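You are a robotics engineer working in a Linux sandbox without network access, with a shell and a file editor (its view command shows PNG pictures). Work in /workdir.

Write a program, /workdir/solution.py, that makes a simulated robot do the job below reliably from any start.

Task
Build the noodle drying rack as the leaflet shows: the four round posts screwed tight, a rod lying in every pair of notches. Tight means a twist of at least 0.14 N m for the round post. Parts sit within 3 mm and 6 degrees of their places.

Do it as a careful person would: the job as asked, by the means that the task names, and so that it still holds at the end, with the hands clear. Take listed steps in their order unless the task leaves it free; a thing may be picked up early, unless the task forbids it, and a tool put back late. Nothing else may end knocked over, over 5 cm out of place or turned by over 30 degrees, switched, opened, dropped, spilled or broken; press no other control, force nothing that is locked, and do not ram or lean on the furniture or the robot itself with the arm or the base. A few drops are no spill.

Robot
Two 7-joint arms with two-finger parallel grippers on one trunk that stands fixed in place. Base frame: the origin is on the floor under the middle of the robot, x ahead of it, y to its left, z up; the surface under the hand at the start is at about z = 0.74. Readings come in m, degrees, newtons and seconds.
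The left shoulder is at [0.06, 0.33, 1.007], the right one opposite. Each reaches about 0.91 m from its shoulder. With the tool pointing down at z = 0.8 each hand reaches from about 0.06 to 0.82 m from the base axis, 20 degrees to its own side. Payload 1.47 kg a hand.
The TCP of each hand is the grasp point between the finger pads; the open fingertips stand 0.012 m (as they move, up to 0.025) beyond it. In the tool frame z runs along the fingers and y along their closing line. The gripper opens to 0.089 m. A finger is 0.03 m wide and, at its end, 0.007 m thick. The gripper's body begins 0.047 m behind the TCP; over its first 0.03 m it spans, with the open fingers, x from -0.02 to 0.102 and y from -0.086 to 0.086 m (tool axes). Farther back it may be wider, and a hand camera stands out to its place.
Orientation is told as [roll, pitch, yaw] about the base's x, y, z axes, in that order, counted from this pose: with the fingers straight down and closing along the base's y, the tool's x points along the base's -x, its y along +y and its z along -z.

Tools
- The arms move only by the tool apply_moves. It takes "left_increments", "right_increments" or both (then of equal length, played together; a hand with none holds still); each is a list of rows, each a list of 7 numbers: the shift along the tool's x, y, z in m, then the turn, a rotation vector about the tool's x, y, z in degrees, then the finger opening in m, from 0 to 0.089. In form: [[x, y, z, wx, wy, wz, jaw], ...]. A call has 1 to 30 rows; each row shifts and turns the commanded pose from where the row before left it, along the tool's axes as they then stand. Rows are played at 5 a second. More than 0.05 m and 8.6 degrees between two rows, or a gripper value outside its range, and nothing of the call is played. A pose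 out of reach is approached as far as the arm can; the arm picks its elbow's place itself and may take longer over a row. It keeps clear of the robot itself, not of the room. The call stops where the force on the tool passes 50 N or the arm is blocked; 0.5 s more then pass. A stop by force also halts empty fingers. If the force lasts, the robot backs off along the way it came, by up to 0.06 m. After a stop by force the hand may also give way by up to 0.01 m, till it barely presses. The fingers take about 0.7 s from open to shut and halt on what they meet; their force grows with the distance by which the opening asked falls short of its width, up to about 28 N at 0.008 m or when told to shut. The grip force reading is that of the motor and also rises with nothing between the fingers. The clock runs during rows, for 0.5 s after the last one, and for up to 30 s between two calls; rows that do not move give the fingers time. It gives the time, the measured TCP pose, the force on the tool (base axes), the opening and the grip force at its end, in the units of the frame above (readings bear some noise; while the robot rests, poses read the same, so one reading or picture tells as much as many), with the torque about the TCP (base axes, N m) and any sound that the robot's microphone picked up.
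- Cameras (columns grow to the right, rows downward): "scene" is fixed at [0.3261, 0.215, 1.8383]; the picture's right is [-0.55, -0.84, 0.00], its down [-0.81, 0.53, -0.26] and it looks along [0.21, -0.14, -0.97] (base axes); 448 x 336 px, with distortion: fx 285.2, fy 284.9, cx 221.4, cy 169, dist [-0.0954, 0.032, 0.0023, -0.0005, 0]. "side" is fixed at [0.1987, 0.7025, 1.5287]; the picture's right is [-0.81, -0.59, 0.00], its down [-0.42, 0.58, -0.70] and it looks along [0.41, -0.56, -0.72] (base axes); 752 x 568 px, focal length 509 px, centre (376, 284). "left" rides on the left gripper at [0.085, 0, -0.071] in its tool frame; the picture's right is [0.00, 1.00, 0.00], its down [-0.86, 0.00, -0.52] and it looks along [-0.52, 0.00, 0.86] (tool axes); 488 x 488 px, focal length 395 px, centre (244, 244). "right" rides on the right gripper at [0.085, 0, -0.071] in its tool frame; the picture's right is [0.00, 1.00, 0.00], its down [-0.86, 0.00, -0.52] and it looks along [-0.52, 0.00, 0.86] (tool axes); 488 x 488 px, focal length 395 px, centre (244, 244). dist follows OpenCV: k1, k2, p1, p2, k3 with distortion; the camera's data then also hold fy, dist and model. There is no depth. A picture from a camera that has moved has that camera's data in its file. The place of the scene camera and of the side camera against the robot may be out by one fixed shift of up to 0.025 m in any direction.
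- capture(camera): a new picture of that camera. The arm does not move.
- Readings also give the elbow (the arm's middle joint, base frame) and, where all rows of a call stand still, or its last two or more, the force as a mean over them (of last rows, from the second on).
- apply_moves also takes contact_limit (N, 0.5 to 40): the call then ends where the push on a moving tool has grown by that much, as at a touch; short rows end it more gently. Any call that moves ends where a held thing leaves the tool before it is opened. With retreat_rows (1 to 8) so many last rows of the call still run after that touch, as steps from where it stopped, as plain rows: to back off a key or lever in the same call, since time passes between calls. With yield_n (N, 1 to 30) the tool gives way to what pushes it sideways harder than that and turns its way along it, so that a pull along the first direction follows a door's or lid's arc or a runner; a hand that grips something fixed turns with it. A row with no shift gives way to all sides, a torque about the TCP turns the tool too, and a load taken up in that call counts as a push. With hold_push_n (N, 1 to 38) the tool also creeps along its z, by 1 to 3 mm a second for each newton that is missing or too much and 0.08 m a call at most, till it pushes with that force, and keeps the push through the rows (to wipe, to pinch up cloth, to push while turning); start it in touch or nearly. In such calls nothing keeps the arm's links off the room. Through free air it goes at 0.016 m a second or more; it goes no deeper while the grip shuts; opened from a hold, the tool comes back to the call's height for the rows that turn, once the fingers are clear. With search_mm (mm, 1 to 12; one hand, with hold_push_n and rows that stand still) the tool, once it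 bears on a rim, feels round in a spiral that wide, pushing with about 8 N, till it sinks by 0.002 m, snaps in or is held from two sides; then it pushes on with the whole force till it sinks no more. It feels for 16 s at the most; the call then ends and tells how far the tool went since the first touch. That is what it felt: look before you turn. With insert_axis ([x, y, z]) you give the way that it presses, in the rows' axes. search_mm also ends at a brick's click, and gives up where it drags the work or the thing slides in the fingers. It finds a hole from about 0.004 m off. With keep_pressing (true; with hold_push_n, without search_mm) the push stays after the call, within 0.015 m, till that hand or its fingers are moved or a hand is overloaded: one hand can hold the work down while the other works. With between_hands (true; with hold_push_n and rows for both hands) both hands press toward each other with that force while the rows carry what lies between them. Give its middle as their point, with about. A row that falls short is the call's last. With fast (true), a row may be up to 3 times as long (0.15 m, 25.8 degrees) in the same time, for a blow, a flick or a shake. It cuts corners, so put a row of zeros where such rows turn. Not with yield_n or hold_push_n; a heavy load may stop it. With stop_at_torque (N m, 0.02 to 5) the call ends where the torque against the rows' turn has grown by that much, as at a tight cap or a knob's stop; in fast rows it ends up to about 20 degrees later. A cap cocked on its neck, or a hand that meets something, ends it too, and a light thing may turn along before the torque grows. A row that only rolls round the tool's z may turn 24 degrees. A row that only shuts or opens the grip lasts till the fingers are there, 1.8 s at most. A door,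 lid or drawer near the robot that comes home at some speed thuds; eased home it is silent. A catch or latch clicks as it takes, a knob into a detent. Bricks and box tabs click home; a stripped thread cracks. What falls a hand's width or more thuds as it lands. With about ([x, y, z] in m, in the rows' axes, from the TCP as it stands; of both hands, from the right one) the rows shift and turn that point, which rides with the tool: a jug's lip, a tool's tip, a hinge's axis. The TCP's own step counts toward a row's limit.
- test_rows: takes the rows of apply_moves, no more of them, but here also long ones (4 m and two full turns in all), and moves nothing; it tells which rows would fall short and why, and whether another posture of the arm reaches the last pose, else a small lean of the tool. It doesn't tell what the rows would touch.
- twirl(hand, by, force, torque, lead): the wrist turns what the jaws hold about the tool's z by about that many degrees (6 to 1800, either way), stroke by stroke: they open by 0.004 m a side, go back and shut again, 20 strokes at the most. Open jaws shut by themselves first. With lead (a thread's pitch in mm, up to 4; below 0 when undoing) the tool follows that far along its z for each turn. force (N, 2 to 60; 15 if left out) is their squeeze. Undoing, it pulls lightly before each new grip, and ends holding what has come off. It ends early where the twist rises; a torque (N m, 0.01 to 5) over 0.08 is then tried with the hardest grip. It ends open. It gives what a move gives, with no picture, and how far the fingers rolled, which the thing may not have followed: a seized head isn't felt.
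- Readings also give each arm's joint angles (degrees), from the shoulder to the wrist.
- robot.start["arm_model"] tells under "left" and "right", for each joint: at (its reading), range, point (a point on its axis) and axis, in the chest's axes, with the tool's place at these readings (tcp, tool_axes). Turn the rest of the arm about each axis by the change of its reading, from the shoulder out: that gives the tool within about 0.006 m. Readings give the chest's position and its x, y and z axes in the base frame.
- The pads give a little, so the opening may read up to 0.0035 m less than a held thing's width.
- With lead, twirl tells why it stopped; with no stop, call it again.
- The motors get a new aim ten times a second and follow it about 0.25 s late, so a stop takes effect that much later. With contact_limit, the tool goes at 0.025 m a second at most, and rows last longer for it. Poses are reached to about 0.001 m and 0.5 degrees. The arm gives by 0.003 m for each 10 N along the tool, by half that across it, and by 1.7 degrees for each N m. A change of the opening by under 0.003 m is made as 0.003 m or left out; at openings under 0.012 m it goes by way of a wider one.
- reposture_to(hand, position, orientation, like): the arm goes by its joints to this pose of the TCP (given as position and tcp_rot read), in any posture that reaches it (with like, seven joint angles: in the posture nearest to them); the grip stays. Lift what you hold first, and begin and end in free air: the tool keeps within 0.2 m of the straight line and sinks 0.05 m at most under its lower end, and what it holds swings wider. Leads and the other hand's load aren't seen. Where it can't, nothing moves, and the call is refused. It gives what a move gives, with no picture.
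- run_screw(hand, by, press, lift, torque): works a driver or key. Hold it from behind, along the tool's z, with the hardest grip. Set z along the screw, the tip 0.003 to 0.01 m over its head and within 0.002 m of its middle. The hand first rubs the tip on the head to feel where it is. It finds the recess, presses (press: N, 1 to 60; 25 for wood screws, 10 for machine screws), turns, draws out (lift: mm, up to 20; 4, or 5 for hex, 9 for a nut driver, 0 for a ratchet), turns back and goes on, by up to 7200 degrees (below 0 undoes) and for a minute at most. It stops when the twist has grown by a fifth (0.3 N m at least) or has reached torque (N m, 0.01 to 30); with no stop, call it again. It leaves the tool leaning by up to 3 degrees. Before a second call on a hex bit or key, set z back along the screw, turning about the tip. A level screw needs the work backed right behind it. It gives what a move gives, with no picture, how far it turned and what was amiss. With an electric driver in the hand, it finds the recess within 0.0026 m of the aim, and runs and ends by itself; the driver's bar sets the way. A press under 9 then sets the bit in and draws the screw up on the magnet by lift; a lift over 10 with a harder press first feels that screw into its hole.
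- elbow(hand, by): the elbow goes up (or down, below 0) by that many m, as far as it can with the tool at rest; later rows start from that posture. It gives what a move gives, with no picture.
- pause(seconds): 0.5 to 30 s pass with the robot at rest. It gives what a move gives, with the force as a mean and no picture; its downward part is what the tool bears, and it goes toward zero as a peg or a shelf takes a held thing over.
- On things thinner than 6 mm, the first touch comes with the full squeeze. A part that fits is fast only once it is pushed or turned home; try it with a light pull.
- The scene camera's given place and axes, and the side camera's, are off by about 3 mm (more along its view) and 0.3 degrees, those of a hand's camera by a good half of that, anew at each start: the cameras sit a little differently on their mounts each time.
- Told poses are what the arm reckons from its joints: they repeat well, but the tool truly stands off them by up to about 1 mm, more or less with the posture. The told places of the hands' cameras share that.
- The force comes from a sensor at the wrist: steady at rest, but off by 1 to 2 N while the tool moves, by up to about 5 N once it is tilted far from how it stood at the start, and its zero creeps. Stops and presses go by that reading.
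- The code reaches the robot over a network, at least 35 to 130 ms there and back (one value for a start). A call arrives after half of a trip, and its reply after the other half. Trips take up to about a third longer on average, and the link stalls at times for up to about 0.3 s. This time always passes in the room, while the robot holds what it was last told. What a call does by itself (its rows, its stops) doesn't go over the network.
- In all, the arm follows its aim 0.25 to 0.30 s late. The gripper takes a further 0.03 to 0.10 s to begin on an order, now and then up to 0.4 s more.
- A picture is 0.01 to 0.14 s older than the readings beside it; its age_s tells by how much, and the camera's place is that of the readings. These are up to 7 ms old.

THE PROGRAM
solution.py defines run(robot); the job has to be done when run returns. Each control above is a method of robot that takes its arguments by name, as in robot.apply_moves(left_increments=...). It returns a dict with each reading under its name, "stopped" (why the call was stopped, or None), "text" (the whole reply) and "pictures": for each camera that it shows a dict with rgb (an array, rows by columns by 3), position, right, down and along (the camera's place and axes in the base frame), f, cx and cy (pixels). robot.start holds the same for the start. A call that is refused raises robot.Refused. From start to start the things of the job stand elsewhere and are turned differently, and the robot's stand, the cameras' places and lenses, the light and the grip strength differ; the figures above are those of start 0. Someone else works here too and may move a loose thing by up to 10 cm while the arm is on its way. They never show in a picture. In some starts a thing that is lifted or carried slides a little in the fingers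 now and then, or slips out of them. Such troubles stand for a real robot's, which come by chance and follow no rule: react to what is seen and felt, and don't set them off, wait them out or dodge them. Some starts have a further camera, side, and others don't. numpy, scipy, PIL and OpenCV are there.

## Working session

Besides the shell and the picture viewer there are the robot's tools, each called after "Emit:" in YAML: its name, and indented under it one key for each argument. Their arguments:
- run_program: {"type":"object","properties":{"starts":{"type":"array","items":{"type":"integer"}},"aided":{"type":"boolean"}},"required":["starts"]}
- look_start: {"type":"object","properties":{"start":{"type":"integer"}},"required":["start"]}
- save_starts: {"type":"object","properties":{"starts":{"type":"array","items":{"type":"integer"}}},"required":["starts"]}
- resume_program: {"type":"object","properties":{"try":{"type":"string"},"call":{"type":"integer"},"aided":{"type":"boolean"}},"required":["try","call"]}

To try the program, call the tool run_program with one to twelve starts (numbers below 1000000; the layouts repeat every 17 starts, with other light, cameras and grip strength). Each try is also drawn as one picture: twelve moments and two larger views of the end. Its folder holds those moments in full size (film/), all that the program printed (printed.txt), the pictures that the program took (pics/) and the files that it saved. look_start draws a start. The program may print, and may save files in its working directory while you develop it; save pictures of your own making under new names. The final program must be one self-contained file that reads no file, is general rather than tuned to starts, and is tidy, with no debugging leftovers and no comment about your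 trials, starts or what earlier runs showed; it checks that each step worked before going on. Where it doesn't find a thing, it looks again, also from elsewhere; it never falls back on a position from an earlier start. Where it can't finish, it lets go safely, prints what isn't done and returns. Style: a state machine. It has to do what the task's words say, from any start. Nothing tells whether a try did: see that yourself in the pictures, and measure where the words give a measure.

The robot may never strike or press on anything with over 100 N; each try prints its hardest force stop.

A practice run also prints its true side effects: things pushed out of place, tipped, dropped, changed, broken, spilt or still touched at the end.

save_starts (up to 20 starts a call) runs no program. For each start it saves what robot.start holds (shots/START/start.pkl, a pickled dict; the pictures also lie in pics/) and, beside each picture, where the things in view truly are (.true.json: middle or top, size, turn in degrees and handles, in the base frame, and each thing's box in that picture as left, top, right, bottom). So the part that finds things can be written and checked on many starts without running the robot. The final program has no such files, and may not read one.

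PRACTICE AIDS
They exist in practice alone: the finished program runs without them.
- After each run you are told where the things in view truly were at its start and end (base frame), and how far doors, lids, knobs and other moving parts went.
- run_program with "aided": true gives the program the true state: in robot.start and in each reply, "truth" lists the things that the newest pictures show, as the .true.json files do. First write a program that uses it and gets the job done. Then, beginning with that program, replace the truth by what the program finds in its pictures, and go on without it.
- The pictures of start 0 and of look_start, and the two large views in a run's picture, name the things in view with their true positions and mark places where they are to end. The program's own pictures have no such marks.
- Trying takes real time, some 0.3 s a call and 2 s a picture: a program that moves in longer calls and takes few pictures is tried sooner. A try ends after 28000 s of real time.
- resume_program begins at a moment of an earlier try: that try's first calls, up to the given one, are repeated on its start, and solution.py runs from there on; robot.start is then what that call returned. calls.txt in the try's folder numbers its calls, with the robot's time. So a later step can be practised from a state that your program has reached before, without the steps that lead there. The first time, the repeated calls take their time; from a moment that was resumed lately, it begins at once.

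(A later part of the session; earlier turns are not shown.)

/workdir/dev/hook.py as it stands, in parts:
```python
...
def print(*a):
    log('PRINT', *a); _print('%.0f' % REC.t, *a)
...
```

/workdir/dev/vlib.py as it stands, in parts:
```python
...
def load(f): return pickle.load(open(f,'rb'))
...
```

```bash
cd /workdir; cat > dev/tr.py <<'E'
"""tr.py run from to : truth of rack parts in the base's frame (mm), whenever it changes"""
import sys,pickle,numpy as np
first,calls=pickle.load(open(f'/workdir/runs/{sys.argv[1]}/calls.pkl','rb')); last=None; base=None; seen={}
for i,(n,k,r) in enumerate(calls,1):
    if isinstance(r,str) or not r.get('truth') or n!='capture': continue
    T=r['truth']
    for t in T:
        if 'base' in t['name']: base=t
    if not int(sys.argv[2])<=i<=int(sys.argv[3]): continue
    a=np.radians(base['yaw']); R=np.array([[np.cos(a),np.sin(a)],[-np.sin(a),np.cos(a)]])
    out=sorted((t['name'].split()[-1],round(t['centre'][2]*1000),*np.round(R@(np.array(t['centre'][:2])-base['centre'][:2])*1000,1).tolist()[::-1]) for t in T if t['centre'][2]>0.86)
    s=' '.join(f'{n}{z}({x},{y})' for n,z,y,x in out)
    if s!=last and len(out)>=3: print(i,k['camera'][0],np.round(base['centre'][:2],4),base['yaw'],s); last=s
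E
python3 dev/tr.py 024_start12 480 1100 | cut -c1-220 | head -60
```

```text
481 l [ 0.516 -0.023] -90.0 rail873(125.0,2.0) rail874(-124.0,1.0) rod986(59.0,60.0)
488 l [ 0.516 -0.023] -90.0 rail873(125.0,2.0) rail874(-124.0,1.0) rod883(-1.0,19.0)
501 l [ 0.516 -0.023] -90.0 rail873(125.0,2.0) rail874(-124.0,1.0) rod883(-1.0,19.0) rod986(59.0,24.0)
508 l [ 0.516 -0.023] -90.0 rail873(125.0,2.0) rail874(-124.0,1.0) rod883(-1.0,-15.0) rod883(-1.0,19.0)
523 l [ 0.516 -0.023] -90.0 rail873(125.0,2.0) rail874(-124.0,1.0) rod883(-1.0,-15.0) rod883(-1.0,19.0) rod997(60.0,-10.0)
530 l [ 0.516 -0.023] -90.0 rail873(125.0,2.0) rail874(-124.0,1.0) rod883(-1.0,-49.0) rod883(-0.0,-15.0) rod883(-1.0,19.0)
605 l [ 0.516 -0.023] -90.0 rail873(-124.0,2.0) rail873(125.0,2.0) rod883(-1.0,-49.0) rod883(-0.0,-15.0) rod883(0.0,20.0)
630 r [ 0.516 -0.023] -90.0 rail873(125.0,2.0) rail874(-124.0,1.0) rod883(-1.0,-50.0) rod883(-0.0,-16.0) rod883(0.0,19.0)
689 r [ 0.516 -0.023] -90.0 rail873(125.0,2.0) rail874(-124.0,1.0) rod883(-4.0,-49.0) rod883(-2.0,-15.0) rod883(-2.0,19.0)
704 r [ 0.516 -0.023] -90.0 rail874(-124.0,1.0) rail874(125.0,2.0) rod883(-4.0,-50.0) rod883(-1.0,-16.0) rod883(-2.0,19.0)
751 r [ 0.516 -0.023] -90.0 rail873(-124.0,1.0) rail873(125.0,2.0) rod883(-4.0,-49.0) rod883(-4.0,-15.0) rod883(-1.0,19.0)
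767 r [ 0.516 -0.023] -90.0 rail873(125.0,2.0) rail874(-124.0,1.0) rod883(-4.0,-49.0) rod883(-4.0,-15.0) rod883(-1.0,19.0)
818 r [ 0.516 -0.023] -90.0 rail873(125.0,2.0) rail874(-123.0,1.0) rod883(-4.0,-49.0) rod883(-4.0,-15.0) rod883(-2.0,19.0)
870 l [ 0.516 -0.023] -90.0 rail873(126.0,2.0) rail874(-123.0,1.0) rod883(-3.0,-49.0) rod883(-4.0,-15.0) rod883(1.0,19.0)
885 l [ 0.516 -0.023] -90.0 rail873(126.0,2.0) rail874(-123.0,1.0) rod883(-3.0,-49.0) rod883(1.0,-15.0) rod883(1.0,19.0)
900 l [ 0.516 -0.023] -90.0 rail873(-123.0,1.0) rail873(126.0,2.0) rod883(-2.0,-50.0) rod883(2.0,-15.0) rod883(1.0,19.0)
923 l [ 0.516 -0.023] -90.0 rail873(-124.0,1.0) rail873(126.0,2.0) rod883(1.0,-49.0) rod883(2.0,-15.0) rod883(1.0,19.0)
1003 r [ 0.516 -0.023] -90.0 rail873(-124.0,1.0) rail873(126.0,2.0) rod883(3.0,-49.0) rod883(1.0,-15.0) rod883(1.0,19.0)
1024 l [ 0.516 -0.023] -90.0 rail873(-124.0,1.0) rail873(126.0,2.0) rod883(2.0,-49.0) rod883(1.0,-15.0) rod883(1.0,19.0)
1079 l [ 0.516 -0.023] -90.0 rail873(-124.0,1.0) rail874(126.0,1.0) rod883(2.0,-49.0) rod883(1.0,-15.0) rod883(0.0,19.0)
```

```bash
cd /workdir; dev/lg 024_start12 855 932 190 | grep -v "fit rail\|fit round\|views [6-9]\|views 10\|reposture" | head -90
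```

```text
 855 1645.1 fit base 14 views 4 score 0.54 8629 at [ 0.5168 -0.0236 0.753 ] d [ 0.4 -0.5 0.2] [ 0. 0. -0.2]
 855 1645.1 fit rod 1 views 4 score 0.62 891 at [ 0.4665 -0.0226 0.883 ] d [0.6 2.8 1.2] [ 0.2 -0. -0.1]
 855 1645.1 fit rod 1 views 4 score 0.62 891 at [ 0.4671 -0.0198 0.8842] d [0. 0.1 0.1] [0. 0. 0.]
 855 1645.1 fit rod 1 views 4 score 0.62 891 at [ 0.4671 -0.0197 0.8844] d [0. 0. 0.1] [-0. 0. 0.]
 855 1645.1 fit rod 1 views 4 score 0.62 891 at [ 0.4671 -0.0197 0.8844] d [0. 0. 0.] [-0. 0. 0.]
 855 1645.1 fit rod 1 views 4 score 0.58 886 at [ 0.5005 -0.0227 0.883 ] d [0.8 3.6 1.3] [-0.3 0. -0.1]
 855 1645.1 fit rod 1 views 4 score 0.58 886 at [ 0.5013 -0.0191 0.8843] d [0. 0.1 0.1] [0. 0. 0.]
 855 1645.1 fit rod 1 views 4 score 0.58 883 at [ 0.5013 -0.0191 0.8843] d [0. 0.2 0.2] [-0.2 0. -0. ]
 855 1645.1 fit rod 1 views 4 score 0.58 879 at [ 0.5013 -0.0189 0.8845] d [ 0. -0. 0.1] [ 0. -0. -0.]
 855 1645.1 fit rod 1 views 4 score 0.58 883 at [ 0.5345 -0.0232 0.883 ] d [1.2 1.4 0.1] [-0.2 0. -0.1]
 855 1645.1 fit rod 1 views 4 score 0.58 883 at [ 0.5357 -0.0218 0.8831] d [0. 0. 0.] [0. 0. 0.]
 855 1645.1 fit rod 1 views 4 score 0.58 883 at [ 0.5357 -0.0218 0.8831] d [ 0. 0.1 -0. ] [-0.1 0. -0. ]
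 855 1645.1 fit rod 1 views 4 score 0.58 883 at [ 0.5357 -0.0218 0.8831] d [ 0. 0.1 -0. ] [-0.1 0. -0. ]
 855 1645.1 fit rod 1 views 4 score 0.50 926 at [ 0.5685 -0.0233 0.883 ] d [ 0.2 -0. -0.4] [-0.5 0. -0.1]
 855 1645.1 fit rod 1 views 4 score 0.50 925 at [ 0.5686 -0.0233 0.8826] d [ 0. -0. -0.] [0. 0. 0.]
 855 1645.1 fit rod 1 views 4 score 0.50 925 at [ 0.5686 -0.0233 0.8826] d [-0. 0.1 -0.1] [-0.1 0. -0. ]
 855 1645.1 fit rod 1 views 4 score 0.51 925 at [ 0.5686 -0.0232 0.8825] d [-0. 0. -0.] [-0. 0. -0.]
 855 1645.1 searched round post [0.747] 5s []
 855 1645.1 searched round post [0.744 0.766 np.float64(0.883)] 16s [np.float64(0.69) np.float64(0.5)]
 855 1645.1 found round post [0.7027 0.0401 0.7506] axis [ 0.9952 -0.0972 0.0083] x [-0.0083 0.0007 1. ] 0.69
 855 1645.1 SHIFT_BASE left step 5 round post at [-0.125 0.085 0.111]
 855 1645.1 CHOOSE left step 5 round post at [-0.125 0.085 0.111]
 856 1645.1 APPROACH left step 4 rod at [0.0 -0.017 0.117]
 856 1645.1 plan left [ 0.5345 -0.0218 0.883 ] cost 0.7 lean [0. 0.] [0. 0.] grip [0. 0. 0.014] ADJUST
 857 1671.8 l 3 p [0.4477 -0.0097 1.21] [-0.1 28.3 160.1] F [-0.2 0.2 0.0] T [-0.04 -0.03 0.01] w 0.0888 j [49 -2 29] 
 858 1671.8 fit base 14 views 1 score 0.56 2326 at [ 0.5172 -0.0241 0.753 ] d [-0.2 -0. 0. ] [0. 0. 0.]
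 859 1673.3 l 3 p [0.4746 -0.0079 1.1101] [-0.2 27.7 161.1] F [-0.4 0.4 -0.1] T [-0.06 -0.06 -0.01] w 0.0888 j [46 -3 31] 
 860 1673.3 fit rod 1 views 1 score 0.60 224 at [ 0.5343 -0.0219 0.883 ] d [ 1.6 -0.1 -0.2] [ 0. 0. -0.1]
 861 1677.0 l 14 p [0.5358 -0.0225 0.9668] [0.2 0.0 89.7] F [0.2 0.1 0.2] T [0.0 0.03 0.02] w 0.0204 j [ 42 -7 -56] 
 862 1677.0 fit rod 1 views 1 score 0.68 150 at [ 0.5359 -0.022 0.8828] d [-0.5 -0.1 -0.1] [ 0.2 -0. 0.1]
 862 1677.0 GRASP left step 4 rod at [0.0 -0.017 0.117]
 863 1681.5 l 19 p [0.5358 -0.0217 0.897] [0.2 0.0 89.8] F [-0.3 0.3 0.2] T [-0.04 -0.05 0.02] w 0.0204 j [ 42 -6 -56] cl4.0 
 864 1681.5 fit rod 1 views 1 score 0.83 82 at [ 0.5354 -0.022 0.8827] d [ 0.1 0. -0.3] [-0. 0. 0.]
 865 1682.7 l 1 p [0.535 -0.0218 0.8964] [0.2 0.0 89.9] F [-2.8 0.4 0.0] T [-0.02 -0.01 0.07] w 0.0115 j [ 42 -6 -56] 
 865 1682.7 ADJUST left step 4 rod at [0.0 -0.017 0.117]
 866 1684.0 l 3 p [0.5355 -0.0245 0.8994] [0.1 -0.1 89.9] F [-1.5 0.4 1.4] T [0.04 -0.04 0.06] w 0.0115 j [ 42 -6 -55] cl6.0 
 867 1685.5 l 3 p [0.5355 -0.0244 0.8982] [0.1 -0.1 89.9] F [-0.4 0.0 0.4] T [-0.01 -0.06 0.0] w 0.0211 j [ 42 -6 -55] 
 868 1686.8 l 4 p [0.5354 -0.0245 0.929] [0.1 -0.1 89.9] F [-0.1 0.3 0.0] T [-0.04 -0.01 0.01] w 0.0211 j [ 42 -6 -55] 
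 869 1688.3 l 4 p [0.5353 -0.0241 0.9734] [0.1 -0.1 89.9] F [-0.3 0.4 -0.2] T [-0.05 -0.06 0.0] w 0.0211 j [ 41 -6 -55] 
 869 1688.3 CHECK left step 4 rod at [0.0 -0.017 0.117]
 870 1688.3 fit rod 1 views 1 score 0.68 147 at [ 0.536 -0.0247 0.8824] d [-0.8 -0.1 -0.1] [ 0.1 0. -0. ]
 870 1688.3 CHOOSE left step 4 rod at [0.0 -0.017 0.117]
 871 1688.3 APPROACH left step 4 rod at [0.0 0.017 0.117]
 871 1688.3 plan left [ 0.5003 -0.0189 0.883 ] cost 0.7 lean [0. 0.] [0. 0.] grip [0. 0. 0.014] ADJUST
 872 1691.9 l 14 p [0.4468 -0.0101 1.2098] [0.2 28.3 160.6] F [-0.3 0.4 -0.1] T [-0.07 -0.05 -0.02] w 0.0888 j [49 -2 30] 
 873 1691.9 fit base 14 views 1 score 0.55 2294 at [ 0.517 -0.0242 0.753 ] d [-0.5 -0.5 0.1] [0. 0. 0.1]
 874 1694.3 l 3 p [0.4413 -0.0055 1.1099] [-0.1 27.9 159.9] F [-0.2 0.6 0.4] T [-0.08 -0.01 -0.03] w 0.0888 j [52 -6 34] 
 875 1694.3 fit rod 1 views 1 score 0.54 223 at [ 0.4999 -0.0194 0.883 ] d [ 2. -0.1 -0. ] [-0. 0. -0.1]
 876 1698.7 l 14 p [0.5014 -0.0194 0.9671] [0.0 0.0 90.2] F [-0.4 0.7 0.0] T [-0.08 -0.06 0.01] w 0.0208 j [ 46 -8 -53] 
 877 1698.7 fit rod 1 views 1 score 0.72 149 at [ 0.5019 -0.0195 0.883 ] d [-0.7 -0.2 -0.1] [0.1 0. 0.1]
 877 1698.7 GRASP left step 4 rod at [0.0 0.017 0.117]
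 878 1703.2 l 19 p [0.5011 -0.0188 0.8966] [0.0 0.0 90.3] F [-0.5 0.2 -0.1] T [-0.01 -0.08 0.01] w 0.0208 j [ 45 -8 -54] cl4.0 
 879 1703.2 fit rod 1 views 1 score 0.89 80 at [ 0.5011 -0.0195 0.8829] d [ 0.2 0. -0.4] [-0. -0. 0.]
 880 1704.4 l 1 p [0.5007 -0.0189 0.8967] [0.0 0.0 89.9] F [-1.6 0.8 0.1] T [-0.09 0.0 0.08] w 0.0115 j [ 45 -8 -54] 
 880 1704.4 ADJUST left step 4 rod at [0.0 0.017 0.117]
 881 1705.9 l 4 p [0.5008 -0.024 0.8984] [0.0 -0.1 89.9] F [-1.3 0.8 1.2] T [-0.09 -0.06 0.02] w 0.0112 j [ 45 -7 -53] cl6.0 
 882 1707.3 l 3 p [0.5008 -0.024 0.8984] [0.0 -0.1 89.9] F [-0.3 0.6 0.2] T [-0.08 -0.03 0.02] w 0.0211 j [ 45 -7 -53] 
 883 1708.8 l 4 p [0.5009 -0.024 0.9285] [0.0 -0.1 89.9] F [-0.5 0.4 -0.2] T [-0.04 -0.09 0.01] w 0.0211 j [ 45 -7 -53] 
 884 1710.2 l 4 p [0.5007 -0.0242 0.9738] [0.0 0.0 89.9] F [-0.4 0.4 -0.2] T [-0.04 -0.07 0.01] w 0.0211 j [ 47 -10 -54] 
 884 1710.2 CHECK left step 4 rod at [0.0 0.017 0.117]
 885 1710.2 fit rod 1 views 1 score 0.72 146 at [ 0.5014 -0.0246 0.8824] d [-0.1 0.1 -0. ] [ 0.1 0. -0.1]
 885 1710.2 CHOOSE left step 4 rod at [0.0 0.017 0.117]
 886 1710.2 APPROACH left step 4 rod at [0.0 0.051 0.117]
 886 1710.2 plan left [ 0.4658 -0.0203 0.883 ] cost 0.6 lean [0. 0.] [0. 0.] grip [0. 0. 0.014] ADJUST
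 887 1713.9 l 14 p [0.4471 -0.0117 1.2103] [-0.2 28.1 160.1] F [0.0 0.9 -0.2] T [-0.13 -0.02 -0.05] w 0.0888 j [53 -5 30] 
 888 1713.9 fit base 14 views 1 score 0.57 2265 at [ 0.5165 -0.0247 0.753 ] d [0. 0. 0.2] [ 0. 0. -0.]
 889 1715.6 l 4 p [0.4066 -0.0041 1.1105] [0.2 28.0 159.1] F [-0.2 0.6 0.3] T [-0.07 0.0 -0.02] w 0.0888 j [55 -6 37] 
 890 1715.6 fit rod 1 views 1 score 0.60 224 at [ 0.4659 -0.0203 0.883 ] d [ 1.7 -0.3 -0.1] [-0.1 0. -0.1]
 891 1718.9 l 13 p [0.4678 -0.021 0.9674] [0.2 0.2 89.7] F [-0.5 0.5 0.3] T [-0.06 -0.08 0.02] w 0.0208 j [ 52 -13 -52] 
 892 1718.9 fit rod 1 views 1 score 0.66 150 at [ 0.4675 -0.0205 0.8829] d [-0.1 -0.1 0.1] [0.1 0. 0.2]
 892 1718.9 GRASP left step 4 rod at [0.0 0.051 0.117]
 893 1723.5 l 19 p [0.4674 -0.0202 0.8963] [-0.1 -0.2 90.4] F [-0.4 0.6 0.2] T [-0.08 -0.07 0.01] w 0.0208 j [ 52 -12 -52] cl4.0 
 894 1723.5 fit rod 1 views 1 score 0.86 80 at [ 0.4674 -0.0205 0.883 ] d [-0.1 -0. -0.1] [-0.1 -0. -0. ]
 895 1724.6 l 1 p [0.4668 -0.0204 0.8963] [0.0 -0.2 90.3] F [-2.3 0.7 0.4] T [-0.08 0.03 -0.02] w 0.0112 j [ 52 -12 -52] 
 895 1724.6 ADJUST left step 4 rod at [0.0 0.051 0.117]
 896 1726.0 l 4 p [0.4677 -0.0245 0.8982] [-0.1 -0.3 90.4] F [-2.2 1.5 1.0] T [0.0 0.04 0.02] w 0.0112 j [ 52 -12 -51] cl6.0 
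 897 1727.4 l 3 p [0.4677 -0.0245 0.8983] [-0.1 -0.3 90.4] F [-0.1 0.5 0.4] T [-0.05 -0.02 0.01] w 0.0211 j [ 52 -12 -51] 
 898 1728.8 l 4 p [0.4675 -0.0246 0.9286] [-0.1 -0.3 90.4] F [0.2 0.2 0.2] T [-0.02 0.03 0.0] w 0.0211 j [ 52 -12 -51] 
 899 1730.2 l 4 p [0.4678 -0.0245 0.9735] [-0.1 -0.3 90.3] F [-0.4 0.3 -0.2] T [-0.03 -0.05 0.01] w 0.0211 j [ 51 -11 -50] 
 899 1730.2 CHECK left step 4 rod at [0.0 0.051 0.117]
 900 1730.2 fit rod 1 views 1 score 0.67 156 at [ 0.4682 -0.0246 0.8829] d [-1.7 1.8 0.4] [0.3 0. 0.1]
 900 1730.2 CHOOSE left step 4 rod at [0.0 0.051 0.117]
 900 1730.2 INSPECT left step 4 rod at [0.0 0.051 0.117]
 901 1733.6 l 13 p [0.3844 -0.0702 1.2104] [0.1 27.9 155.4] F [0.1 0.4 -0.5] T [-0.08 -0.01 -0.02] w 0.0888 j [64 -6 36] 
 903 1735.2 l 4 p [0.3835 0.0532 1.2105] [0.1 28.4 160.6] F [-0.2 0.5 0.1] T [-0.06 -0.02 -0.01] w 0.0888 j [59 -8 34] 
 905 1736.9 l 4 p [0.5105 0.0502 1.2094] [0.0 27.8 164.5] F [-0.1 0.8 -0.1] T [-0.13 -0.01 -0.05] w 0.0888 j [ 55 -17 24] 
 907 1738.5 l 4 p [0.5117 -0.0742 1.2105] [0.0 27.9 159.9] F [0.1 0.8 0.4] T [-0.09 0.03 -0.03] w 0.0888 j [ 57 -12 26] 
 908 1738.5 fit base 14 views 4 score 0.54 8393 at [ 0.5166 -0.0247 0.753 ] d [-0.4 0.2 0.6] [ 0. 0. -0.]
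 908 1738.5 fit rod 1 views 4 score 0.66 868 at [ 0.4678 -0.0244 0.8829] d [-1.4 2.5 0.5] [ 0.4 0. -0.2]
 908 1738.5 fit rod 1 views 4 score 0.66 868 at [ 0.4664 -0.0219 0.8834] d [0. 0. 0.1] [0. 0. 0.]
```

```bash
cd /workdir && wc -l src/*.py && cat src/g_states.py
```

```text
   108 src/a_head.py
   206 src/b_parts.py
   150 src/c2_search.py
   198 src/c_vision.py
   193 src/d_arm.py
   355 src/e_scene.py
   358 src/f_plan.py
   567 src/g_states.py
  2135 total


# ---------------------------------------------------------------- the state machine

class State(enum.Enum):
    START = "raise the hands out of the way"
    SURVEY = "look over the table and find the parts"
    SHIFT_BASE = "slide the base to where its far places can be reached"
    CHOOSE = "take the next place in the leaflet's order and plan for it"
    APPROACH = "go over the part and look at it"
    NUDGE = "sweep the part away from a ledge"
    SHOVE = "push the part out of a narrow place"
    GRASP = "take the part"
    CARRY = "bring it over its place and look at both"
    SEAT = "lower it into its place by feel"
    PUT_DOWN = "lay it on a bare spot instead"
    ADJUST = "shift a seated part to the middle of its place"
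    CHECK = "look whether it sits"
    TIGHTEN = "screw a round post down"
    INSPECT = "measure the rack after a step of the leaflet"
    RECOVER = "get clear after a move was stopped"
    FINISH = "take the hands away and report"
    DONE = "return"


SURVEY_POINTS = ((0.50, 0.46), (0.71, 0.46), (0.71, 0.26), (0.50, 0.26), (0.50, 0.06), (0.71, 0.06))
HOVER = 0.07
SLIGHTLY_WOUND, BADLY_WOUND = 22.0, 65.0
SEATING_FORCE = 8.0     # newtons
FULL_TWIST, GOOD_TWIST, LEAST_TWIST = 0.2, 0.17, 0.14       # newton metres
TURNING_GRIP, MOST_TURNS, MOST_STROKES = 0.016, 7, 80
MAX_ATTEMPTS, MAX_SURVEYS, MAX_HALTS = 10, 16, 20


class Builder:
    """Each state is the method of its name, which does its work, checks it and returns the next state."""

    def __init__(self, robot):
        self.robot = robot
        self.arms = [Arm(robot, "right"), Arm(robot, "left")]       # the one at work comes first
        self.scene = Scene()
        self.slot, self.plan, self.purpose = None, None, None       # the purpose is the state that the plan leads to
        self.goal, self.sighting = None, None       # the held part's pose in its slot, and a close look's correction
        self.inspected = 1          # the last step of the leaflet that was seen to be right
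        self.surveys, self.fruitless, self.halts, self.shifts = 0, 0, 0, 0

    def run(self):
        state = State.START
        while state is not State.DONE:
            try:
                state = getattr(self, state.name.lower())()
            except Exception as trouble:        # whatever went wrong, the hand has to get clear
                print(f"stopped while trying to {state.value}: {trouble}")
                self.halts += 1
                if state is State.FINISH:
                    state = self.report()
                else:
                    state = State.RECOVER if self.halts < MAX_HALTS + 5 else State.FINISH

    # ------------------------------------------------------------ moves and looks that several states use

    @property
    def arm(self):
        return self.arms[0]

    def travel(self, goal):
        arm = self.arm
        if self.scene.ground:
            arm.follow(route(self.scene, arm, goal, 0.02 if arm.load else 0.035))
        else:
            arm.move(goal, step=0.035)

    def head_for(self, goal):
        """Travels as near as the arm gets to `goal`, or to a roomy place above it, and relaxes the arm there."""
        arm, scene = self.arm, self.scene
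        arm.jaw = arm.jaw if arm.load else JAW_OPEN
        while scene.ground and goal[2, 3] < 1.2 and scene.clearance(arm, goal, JAW_OPEN, scene.obstacles(), arm.load) < 0.045:
            goal = arm.within_reach(shifted(goal, 0.02 * Z))
        with contextlib.suppress(OutOfReach):
            self.travel(goal)
            if SLIGHTLY_WOUND < arm.winding < BADLY_WOUND:
                arm.unwind()

    def park(self):
        """Takes the hand aside and high up, where even a badly wound arm has room to relax."""
        arm = self.arm
        rotation = hand_rotation(180.0 + 20.0 * arm.side, (15.0, 0.0))
        for _ in range(2):
            self.head_for(pose(np.array([0.42, 0.5 * arm.side, 1.2]) - rotation @ CAMERA, rotation))
            if arm.winding < BADLY_WOUND or arm.pose[2, 3] < 1.1:
                break
            arm.unwind()

    def use(self, arm):
        if arm is not self.arm or arm.winding > BADLY_WOUND:
            self.park()
        if arm is not self.arm:
            self.arms.reverse()

    def snapshot_from(self, camera):
        self.head_for(self.arm.overhead(np.asarray(camera)))
        return self.arm.snapshot()

    def rack_views(self, offsets=((-1, -1), (-1, 1), (1, 1), (1, -1))):
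        top = max(part.balls()[:, 2].max() for part in self.scene.rack())
        middle = self.scene.base.middle * (1, 1, 0) + max(top + 0.32, 1.15) * Z - 0.03 * X
        return [self.arm.view(self.snapshot_from(middle + 0.064 * np.array([x, y, 0]))) for x, y in offsets]

    def calibrate(self, snapshots):
        """Finds how the camera sits on the hand, from views of the base with the hand turned three ways."""
        arm, base = self.arm, self.scene.base
        outward = arm.bearing(base.middle)
        spot = arm.shoulder + min(length((base.middle - arm.shoulder)[:2]), 0.64) * toward(outward)
        arm.move(pose([*spot[:2], 1.05], hand_rotation(180.0 + outward)), step=0.035)
        views = []
        for spin in (-120.0, 0.0, 120.0):
            arm.move(pose([*spot[:2], 0.96], hand_rotation(180.0 + outward + spin)), step=0.035)
            views.append(arm.view())
        arm.rise(0.1)
        views += [arm.view(snapshot) for snapshot in snapshots]
        found = fit([base], views, [], base.pose, [0.003, 0.003, 0, 0, 0, 1.0], mount_spread=[0.0015, 0.0015, 0.004, 0.2, 0.2, 0.2])
        if found.score > FAIR_FIT:
            arm.mount, base.pose = arm.mount @ found.mount, found.motion @ base.pose

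    def let_go(self, shape):
        """Opens the fingers and draws them back."""
        arm = self.arm
        arm.jaw, arm.load = HANDLING[shape].opening, None
        tool = released(arm.aim, shape)
        arm.play([tool] * 3)
        arm.move(arm.within_reach(tool @ pose(-0.03 * Z)), step=0.008)
        arm.rise(HOVER - 0.025)

    def lose_sight_of(self, part):
        print(f"a {part.shape.name} is not where it was seen")
        self.scene.forget(part)
        self.scene.mirages.append(part)
        return State.SURVEY

    # ------------------------------------------------------------ the states

    def start(self):
        for _ in range(2):
            self.arms.reverse()
            self.arm.jaw = JAW_OPEN
            self.arm.rise(max(1.08 - self.arm.pose[2, 3], 0.0))
            self.park()
        return State.SURVEY

    def survey(self):
        scene, first = self.scene, self.scene.ground is None
        if self.surveys == MAX_SURVEYS:
            return State.FINISH
        elsewhere = 0.05 * toward(137.0 * self.surveys) * (self.surveys > 0)
        self.surveys += 1
        snapshots = {}
        for arm in list(self.arms):
            self.use(arm)
            snapshots[arm] = [self.snapshot_from(elsewhere + (x, y * arm.side, 1.19)) for x, y in SURVEY_POINTS]

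        def views():
            return [arm.view(snapshot) for arm in self.arms for snapshot in snapshots[arm]]

        if first:
            for arm in self.arms:
                arm.balance = white_balance([picture for picture, _ in snapshots[arm]])
            if not scene.find_base(views()):
                return State.SURVEY
            for arm in list(self.arms):
                self.use(arm)
                self.calibrate(snapshots[arm])
            scene.take_stock(views())
            scene.ground = Ground(views(), scene.base, scene.loose)
            scene.note_holders()
        else:
            if not scene.refit_rack(views(), 0.004, 1.5) and not scene.find_base(views()):
                return State.SURVEY
            close_views = self.rack_views()
            scene.refit_rack(close_views)
            scene.review(close_views)
            scene.take_stock(views() + close_views)
        missing = {shape.name: scene.missing(shape) for shape in STOCK if scene.missing(shape) > 0}
        self.fruitless = self.fruitless + 1 if missing else 0
        if missing:
            print(f"not found: {missing}")
        return State.SURVEY if 0 < self.fruitless < 3 else State.SHIFT_BASE

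    def shift_base(self):
        scene = self.scene
        if self.shifts == 4 or len(scene.rack()) > 1:
            return State.CHOOSE
        for push in itertools.islice(pushes(scene, list(self.arms)), 12):
            self.use(push.arm)
            if self.arm.can_follow([shifted(push.tools[0], LIFT * Z), *push.tools]):
                break
        else:
            return State.CHOOSE
        self.shifts += 1
        arm = self.arm
        arm.jaw = PUSH_OPENING
        self.travel(arm.within_reach(shifted(push.tools[0], HOVER * Z)))
        if scene.refit_rack([arm.view()]):
            arm.move(shifted(push.tools[0], LIFT * Z))
            if not arm.feel_through(push.tools[0]):
                arm.play(arm.path(push.tools[1:], 0.005, 2.0), contact_limit=30)
                scene.move_rack(arm.pose @ inverse(push.tools[1]))
                arm.move(arm.within_reach(arm.pose @ inverse(push.tools[1]) @ push.tools[0]), step=0.005)
            arm.rise(HOVER)
        views = self.rack_views()
        return State.SHIFT_BASE if scene.find_base(views) and scene.refit_rack(views) else State.SURVEY

    def choose(self):
        scene = self.scene
        unfinished = [slot for slot in scene.slots if not slot.done]
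        step = min((slot.step for slot in unfinished), default=scene.slots[-1].step + 1)
        self.inspected = min(self.inspected, step - 1)
        if self.inspected < step - 1:
            return State.INSPECT
        if not unfinished:
            return State.FINISH
        slot = self.slot = max((slot for slot in unfinished if slot.step == step), key=lambda slot: (
            bool(slot.part or scene.occupants(slot)),
            length(scene.target(slot)[:3, 3] - scene.supplier(self.arms, slot.shape).shoulder)))
        if slot.correction is not None:
            slot.corrections += 1
        elif slot.attempts >= MAX_ATTEMPTS:
            return State.FINISH
        else:
            slot.attempts += 1
            if slot.part:
                return State.TIGHTEN
        for self.purpose, options in self.ways_to_fill(slot):
            for self.plan in itertools.islice(options, 25):
                pick, place = np.array([self.plan.part.pose, self.plan.goal]) @ inverse(self.plan.grip)
                self.use(self.plan.arm)
                if self.arm.can_follow([shifted(pick, LIFT * Z), pick, shifted(place, LIFT * Z), place]):
                    return State.APPROACH
        print(f"{slot}: no way to get a part there")
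        if slot.part:
            slot.correction, slot.corrections = None, MAX_CORRECTIONS
            return State.CHOOSE
        slot.attempts += 2
        scene.loose = [part for part in scene.loose if part.shape is not slot.shape]        # they are looked for afresh
        return State.SURVEY

    def ways_to_fill(self, slot):
        """Groups of plans, each with its purpose; what lies in the slot or by the base is moved first."""
        scene, arms, occupants = self.scene, list(self.arms), self.scene.occupants(slot)
        if slot.part:
            yield State.ADJUST, plans(scene, arms, [slot.part], shifted(slot.part.pose, slot.correction)[None])
            return
        goals = scene.target(slot) @ HANDLING[slot.shape].symmetries
        stock = [part for part in scene.loose if part.shape is slot.shape]
        strays = [part for part in stock if outside_base(scene.base.pose, part.balls()[:, :3]).min() < 0.02]
        if slot.attempts == 1:      # before the rack grows in the way
            yield State.NUDGE, nudges(scene, arms, stock)
        for parts in [occupants] if occupants else [strays, stock] if 0 < len(strays) < len(stock) else [stock]:
            if len(occupants) <= 1:
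                yield State.CARRY, plans(scene, arms, [part for part in parts if part in stock], goals)
            for part in parts:
                yield State.PUT_DOWN, detours(scene, arms, part, None if occupants else goals)
            yield State.NUDGE, nudges(scene, arms, parts)
            for part in blockers(scene, arms, parts)[:6]:
                yield State.PUT_DOWN, detours(scene, arms, part)
            yield State.SHOVE, shoves(scene, arms, parts)

    def approach(self):
        arm, scene, part = self.arm, self.scene, self.plan.part
        if part.shape is ROD:       # its ends, and the second rail, are out of sight from close by
            if not scene.refit_rack(self.rack_views([(0, 0)])):
                return State.SURVEY
            where = scene.measure(part, [arm.view(self.snapshot_from(part.middle + 0.33 * Z - 0.02 * X))], 0.003, 0.7)
            if where is None:
                return self.lose_sight_of(part)
            part.pose = where
        arm.jaw = self.plan.opening
        self.travel(arm.within_reach(shifted(part.pose @ inverse(self.plan.grip), HOVER * Z)))
        if not self.follow_with_eye(part, 0.003):
            return self.lose_sight_of(part)
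        return self.purpose if self.purpose in (State.NUDGE, State.SHOVE) else State.GRASP

    def follow_with_eye(self, part, shift):
        where = self.scene.measure(part, [self.arm.view()], shift, 2.5)
        if where is not None:
            lengthwise = (where[:3, 3] - part.pose[:3, 3]) @ where[:3, 2] if part.shape is ROD else 0.0
            part.pose = shifted(where, -lengthwise * where[:3, 2])
        return where is not None

    def straddle(self):
        """Lowers the fingers to their planned place at the part."""
        arm, pick = self.arm, self.plan.part.pose @ inverse(self.plan.grip)
        if arm.feel_through(arm.within_reach(shifted(pick, (HOVER - 0.015) * Z)), shifted(pick, LIFT * Z), pick):
            if arm.pose[2, 3] - pick[2, 3] > 0.004:
                raise Halted("the fingers met something on the way down")
            arm.rise(0.0015)

    def nudge(self):
        arm, part = self.arm, self.plan.part
        across = unit(np.cross(Z, part.pose[:3, 2]))
        way = across * ((self.plan.goal - part.pose)[:3, 3] @ across)
        play = unit(way) * (self.plan.opening - HANDLING[part.shape].width) / 2
        self.straddle()
        if arm.feel_through(shifted(arm.aim, -0.008 * Z), force=TOUCH - 1.0, step=0.0007):
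            arm.rise(0.001)
        start = arm.pose
        arm.feel_through(shifted(arm.aim, way + play), step=0.002)
        arm.move(shifted(arm.aim, -play), step=0.002)
        part.pose = shifted(part.pose, (arm.pose - start)[:3, 3] * (1, 1, 0))
        arm.rise(HOVER)
        return State.CHOOSE if self.follow_with_eye(part, 0.004) else self.lose_sight_of(part)

    def shove(self):
        arm, plan = self.arm, self.plan
        self.straddle()
        arm.feel_through(plan.goal @ inverse(plan.grip), force=SEATING_FORCE)
        arm.rise(HOVER)
        self.scene.forget(plan.part)
        return State.SURVEY

    def grasp(self):
        arm, part, grip = self.arm, self.plan.part, self.plan.grip
        self.straddle()
        if not self.follow_with_eye(part, 0.0015):
            arm.rise(HOVER)
            return self.lose_sight_of(part)
        aside = (part.pose @ inverse(grip) - arm.pose)[:3, 3] @ arm.pose[:3, 1]
        if abs(aside) > 0.001:
            arm.move(arm.aim @ pose(aside * Y))
        arm.set_jaw(0.0)
        if not self.grips(part):
            self.scene.mirages.append(part)
            arm.set_jaw(self.plan.opening)
            raise Halted("the fingers did not close on the part")
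        if self.purpose is not State.ADJUST:
            self.scene.forget(part)
            arm.load = Part(part.shape, inverse(arm.pose) @ part.pose)
            arm.rise(LIFT)
        return self.purpose

    def grips(self, part):
        return abs(self.arm.read("width") - HANDLING[part.shape].width) < 0.0045

    def adjust(self):
        arm, slot = self.arm, self.slot
        start, lifted = arm.pose, shifted(arm.aim, 0.0015 * (slot.shape is ROD) * Z)
        arm.feel_through(lifted, shifted(lifted, slot.correction), force=TOUCH + 2.0, step=0.002)
        slot.part.pose, slot.correction = shifted(slot.part.pose, (arm.pose - start)[:3, 3] * (1, 1, 0)), None
        self.let_go(slot.shape)
        return State.CHECK

    def carry(self):
        arm, scene, slot = self.arm, self.scene, self.slot
        goals = scene.target(slot) @ HANDLING[slot.shape].symmetries
        self.goal = goals[nearest(goals, self.plan.goal)]
        self.use(arm)
        self.travel(lookout(scene, arm, slot, self.goal @ inverse(arm.load.pose), slot.attempts % 2 == 0))
        view = arm.view()
        self.sighting = scene.sight_rack([view], self.goal[:3, 3], spin=0.5, within=0.12 if slot.shape in STANDING else 0.2)
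        if self.sighting is None:
            print("the rack is not where it was")
            views = self.rack_views()
            return self.try_again() if scene.find_base(views) and scene.refit_rack(views) else self.set_aside()
        if slot.shape is ROD:       # a rod that has tipped in the fingers is levelled by the rails
            lengthwise = (self.sighting @ self.goal - self.goal)[:3, 3] @ self.goal[:3, 2]
            self.sighting = shifted(self.sighting, -lengthwise * self.goal[:3, 2])
        elif self.load_has_slid(view) and not self.can_set_down(self.goal):
            return self.set_aside()
        return State.SEAT

    def load_has_slid(self, view):
        """Measures how the part sits in the fingers; tells whether it has slid or tipped there."""
        arm = self.arm
        view.in_hand = view.in_hand[:1]
        held, grip = Part(arm.load.shape, arm.pose @ arm.load.pose), arm.pose @ pose((finger_tip(0.0) - PAD) * Z)
        best = firm = fit([held], [view], [], grip, [0.001, 0.0007, 0.001, 0.5, 1.0, 0.5])
        for tip, play, margin in ((0, 1.0, 0.03), (0, 4.0, 0.08), *((tip, 4.0, 0.1) for tip in (9, -9, 18, -18, 27, -27))):
            guess = shifted(turned(np.eye(4), grip[:3, 3], grip[:3, 1], tip), -0.004 * Z)
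            found = fit([Part(held.shape, guess @ held.pose)], [view], [], grip, [0.004, 0.0007, 0.004, 0.5, play, 0.5])
            sunk = (found.motion @ guess @ grip - grip)[2, 3] < 0.0005
            if sunk and found.score > max(best.score + 0.01, firm.score + margin):
                best = found._replace(motion=found.motion @ guess)
            if play > 1.0 and best.score > 0.6:
                break
        if best.score > FAIR_FIT:
            arm.load.pose = inverse(arm.pose) @ best.motion @ held.pose
        return best is not firm

    def can_set_down(self, goal):
        """Whether the hand can bring its load to the pose `goal` and open there."""
        arm, scene, shape = self.arm, self.scene, self.arm.load.shape
        tool = goal @ inverse(arm.load.pose)
        return (np.isfinite(strain(arm, tool))
                and access(scene, arm, released(tool, shape), HANDLING[shape].opening, scene.obstacles()) > 0.0005)

    def seat(self):
        arm, slot = self.arm, self.slot
        rest = THREAD if slot.shape is ROUND_POST else 0.0
        goal = shifted(self.sighting @ self.goal, rest * Z)
        place, depth = goal @ inverse(arm.load.pose), slot.entry - rest
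        allowed = depth + 0.013 if slot.shape is ROD else min(depth / 2, 0.006)     # a rod may hang low in the fingers

        def gap():
            return (arm.pose @ arm.load.pose - goal)[2, 3]

        top = max((arm.aim - place)[2, 3], depth + 0.02)
        way = [arm.within_reach(shifted(place, height * Z)) for height in (top, *np.linspace(top, depth + 0.006, 4))]
        if not arm.feel_through(*way, force=SEATING_FORCE, step=0.005):
            arm.feel_through(shifted(place, -0.006 * Z), force=SEATING_FORCE, step=0.002)
        if self.grips(slot) and allowed < gap() < depth + 0.004:
            arm.play([arm.aim] * 5, hold_push_n=SEATING_FORCE, search_mm=4, insert_axis=(-arm.pose[2, :3]).tolist())
        if not self.grips(slot):
            raise Halted("the fingers lost their hold")
        if gap() > allowed:
            print(f"{slot}: it does not go in")
            arm.rise(LIFT)
            return self.try_again()
        slot.fill(Part(slot.shape, shifted(self.goal, rest * Z)))
        self.let_go(slot.shape)
        return State.CHECK

    def try_again(self):
        self.slot.attempts += 1
        if self.purpose is State.PUT_DOWN or self.slot.attempts % 4 == 0 or self.halts >= MAX_HALTS:
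            return self.set_aside()
        return State.CARRY

    def set_aside(self):
        """Plans to put the held part on a bare spot, a new one after each halt, or else back where it was."""
        arm = self.arm
        held, goal = Part(arm.load.shape, arm.pose @ arm.load.pose), self.plan.part.pose
        places = filter(self.can_set_down, resting_places(self.scene, held, self.plan.goal[:3, :3], held.middle))
        for place in itertools.islice(places, 3 * self.halts, 3 * self.halts + 60, 4):
            tool = place @ inverse(arm.load.pose)
            if arm.can_follow([shifted(tool, LIFT * Z), tool]):
                goal = place
                break
        self.plan, self.purpose = self.plan._replace(goal=goal), State.PUT_DOWN
        return State.PUT_DOWN

    def put_down(self):
        arm = self.arm
        tool = self.plan.goal @ inverse(arm.load.pose)
        self.travel(arm.within_reach(shifted(tool, LIFT * Z)))
        if not arm.feel_through(shifted(tool, 0.006 * Z)):
            arm.feel_through(shifted(tool, -0.003 * Z), force=TOUCH - 1.0, step=0.001)
        part = Part(arm.load.shape, come_to_rest(arm.load.shape, arm.pose @ arm.load.pose))
        self.scene.loose.append(part)
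        self.let_go(part.shape)
        views = [arm.view(self.snapshot_from(part.middle * (1, 1, 0) + (-0.03, aside, 1.19))) for aside in (-0.08, 0.08)]
        return State.CHOOSE if self.scene.locate(part, views, 0.004, 1.5) else self.lose_sight_of(part)

    def check(self):
        slot = self.slot
        where = self.scene.measure(slot.part, [self.arm.view()], 0.002, 1.0)
        if where is None or self.scene.misplacement(slot, Part(slot.shape, where)) > TOLERANCE[slot.shape] + 0.002:
            return State.INSPECT
        return State.CHOOSE

    def tighten(self):
        scene, slot = self.scene, self.slot
        ways = {arm: strokes(scene, arm, slot.part) for arm in self.arms}
        self.use(max(ways, key=lambda arm: len(ways[arm]) * (1 + (arm is self.arm))))
        arm, stroke, opening = self.arm, ways[self.arm], HANDLING[ROUND_POST].opening
        if not stroke:
            return State.SURVEY
        arm.jaw = opening
        self.travel(arm.within_reach(shifted(stroke[len(stroke) // 2], HOVER * Z)))
        where = scene.measure(slot.part, [arm.view()], 0.002, 0.0)
        if where is None:
            return State.SURVEY
        axis = Part(ROUND_POST, where).middle
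        aside = (axis - slot.part.middle) * (1, 1, 0)
        stroke = [shifted(tool, aside - (THREAD / 2 + PITCH * STROKE_STEP * k / 360) * Z) for k, tool in enumerate(stroke)]
        if arm.feel_through(*[arm.within_reach(shifted(stroke[len(stroke) // 2], height * Z)) for height in (0.05, 0.03, 0.0)]):
            raise Halted("the fingers met something on the way down")
        turns, wanted = 0.0, GOOD_TWIST
        for _ in range(MOST_STROKES):
            arm.follow(stroke[nearest(stroke, arm.pose)::-1])
            arm.set_jaw(TURNING_GRIP)
            stopped = arm.play(stroke[1:], stop_at_torque=0.14)
            gripping = arm.twist(axis)
            arm.set_jaw(opening)
            turns += STROKE_STEP * nearest(stroke, arm.pose) / 360
            if gripping - arm.twist(axis) > 0.06 or turns > THREAD / PITCH + (-0.4 if stopped else 0.8):
                slot.tight = self.final_twist(stroke, axis) > wanted
                wanted = max(wanted - 0.01, LEAST_TWIST)
            if slot.tight or turns > MOST_TURNS:
                break
        if slot.tight:
            slot.part.pose = shifted(slot.part.pose, (scene.target(slot) - slot.part.pose)[2, 3] * Z)
        else:
            print(f"{slot}: it does not get tight")
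            slot.attempts += 2
        self.let_go(ROUND_POST)
        return State.CHECK if slot.tight else State.INSPECT

    def final_twist(self, stroke, axis):
        """Turns the post on in small steps, with the hardest grip; returns the largest twist that it took."""
        arm = self.arm
        reached = nearest(stroke, arm.pose)
        first = max(min(reached, len(stroke) - 7), 0)

        def twist_at(angle):
            tool = turned(stroke[first], axis, Z, -angle)
            arm.play(arm.path([tool], 0.01, 7.5) + [tool] * 3)
            return arm.twist(axis)

        arm.follow(stroke[first:reached + 1][::-1])
        unloaded, twists = twist_at(0), {}
        arm.set_jaw(0.0)
        for angle in range(3, min(48, STROKE_STEP * (len(stroke) - first - 1)) + 1, 3):
            twists[angle] = twist_at(angle)
            if twists[angle] - unloaded > FULL_TWIST:
                break
        arm.set_jaw(HANDLING[ROUND_POST].opening)
        peak = max(twists, key=twists.get)
        return twists[peak] - twist_at(peak)        # the sensor's zero changes with the posture

    def inspect(self):
        scene, count = self.scene, len(self.scene.others())
        views = self.rack_views()
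        if not scene.refit_rack(views):
            return State.SURVEY
        scene.review(views)
        self.inspected = min((slot.step - 1 for slot in scene.slots if not slot.done), default=scene.slots[-1].step)
        return State.CHOOSE if len(scene.others()) == count else State.SURVEY

    def recover(self):
        arm = self.arm
        arm.play([arm.aim] * 2)
        if arm.load and arm.read("width") < HANDLING[arm.load.shape].width - 0.005:
            print(f"a {arm.load.shape.name} slipped out of the fingers")
            arm.load = None
        else:
            self.scene.snags.append(arm.pose)
        if not arm.load and arm.jaw < 0.02:
            arm.set_jaw(arm.read("width") + 0.015)
        arm.rise(0.03 if arm.load else HOVER)
        if not arm.load:
            return State.SURVEY if self.halts < MAX_HALTS else State.FINISH
        self.use(arm)
        return self.try_again()

    def finish(self):
        arm = self.arm
        if arm.load:        # it is lowered until it rests on something
            with contextlib.suppress(OutOfReach):
                arm.feel_through(shifted(arm.aim, (TABLE - arm.aim[2, 3]) * Z))
            self.let_go(arm.load.shape)
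        self.park()
        return self.report()

    def report(self):
        faults = []
        for slot in self.scene.slots:
            if not slot.part:
                faults.append(f"{slot} is missing")
            elif self.scene.misplacement(slot, slot.part) > 0.003:
                faults.append(f"{slot} is out of its place")
            elif slot.shape is ROUND_POST and not slot.tight:
                faults.append(f"{slot} is not tight")
        print("\n".join(f"not done: {fault}" for fault in faults) or "the rack is built")
        return State.DONE


def run(robot):
    Builder(robot).run()
```

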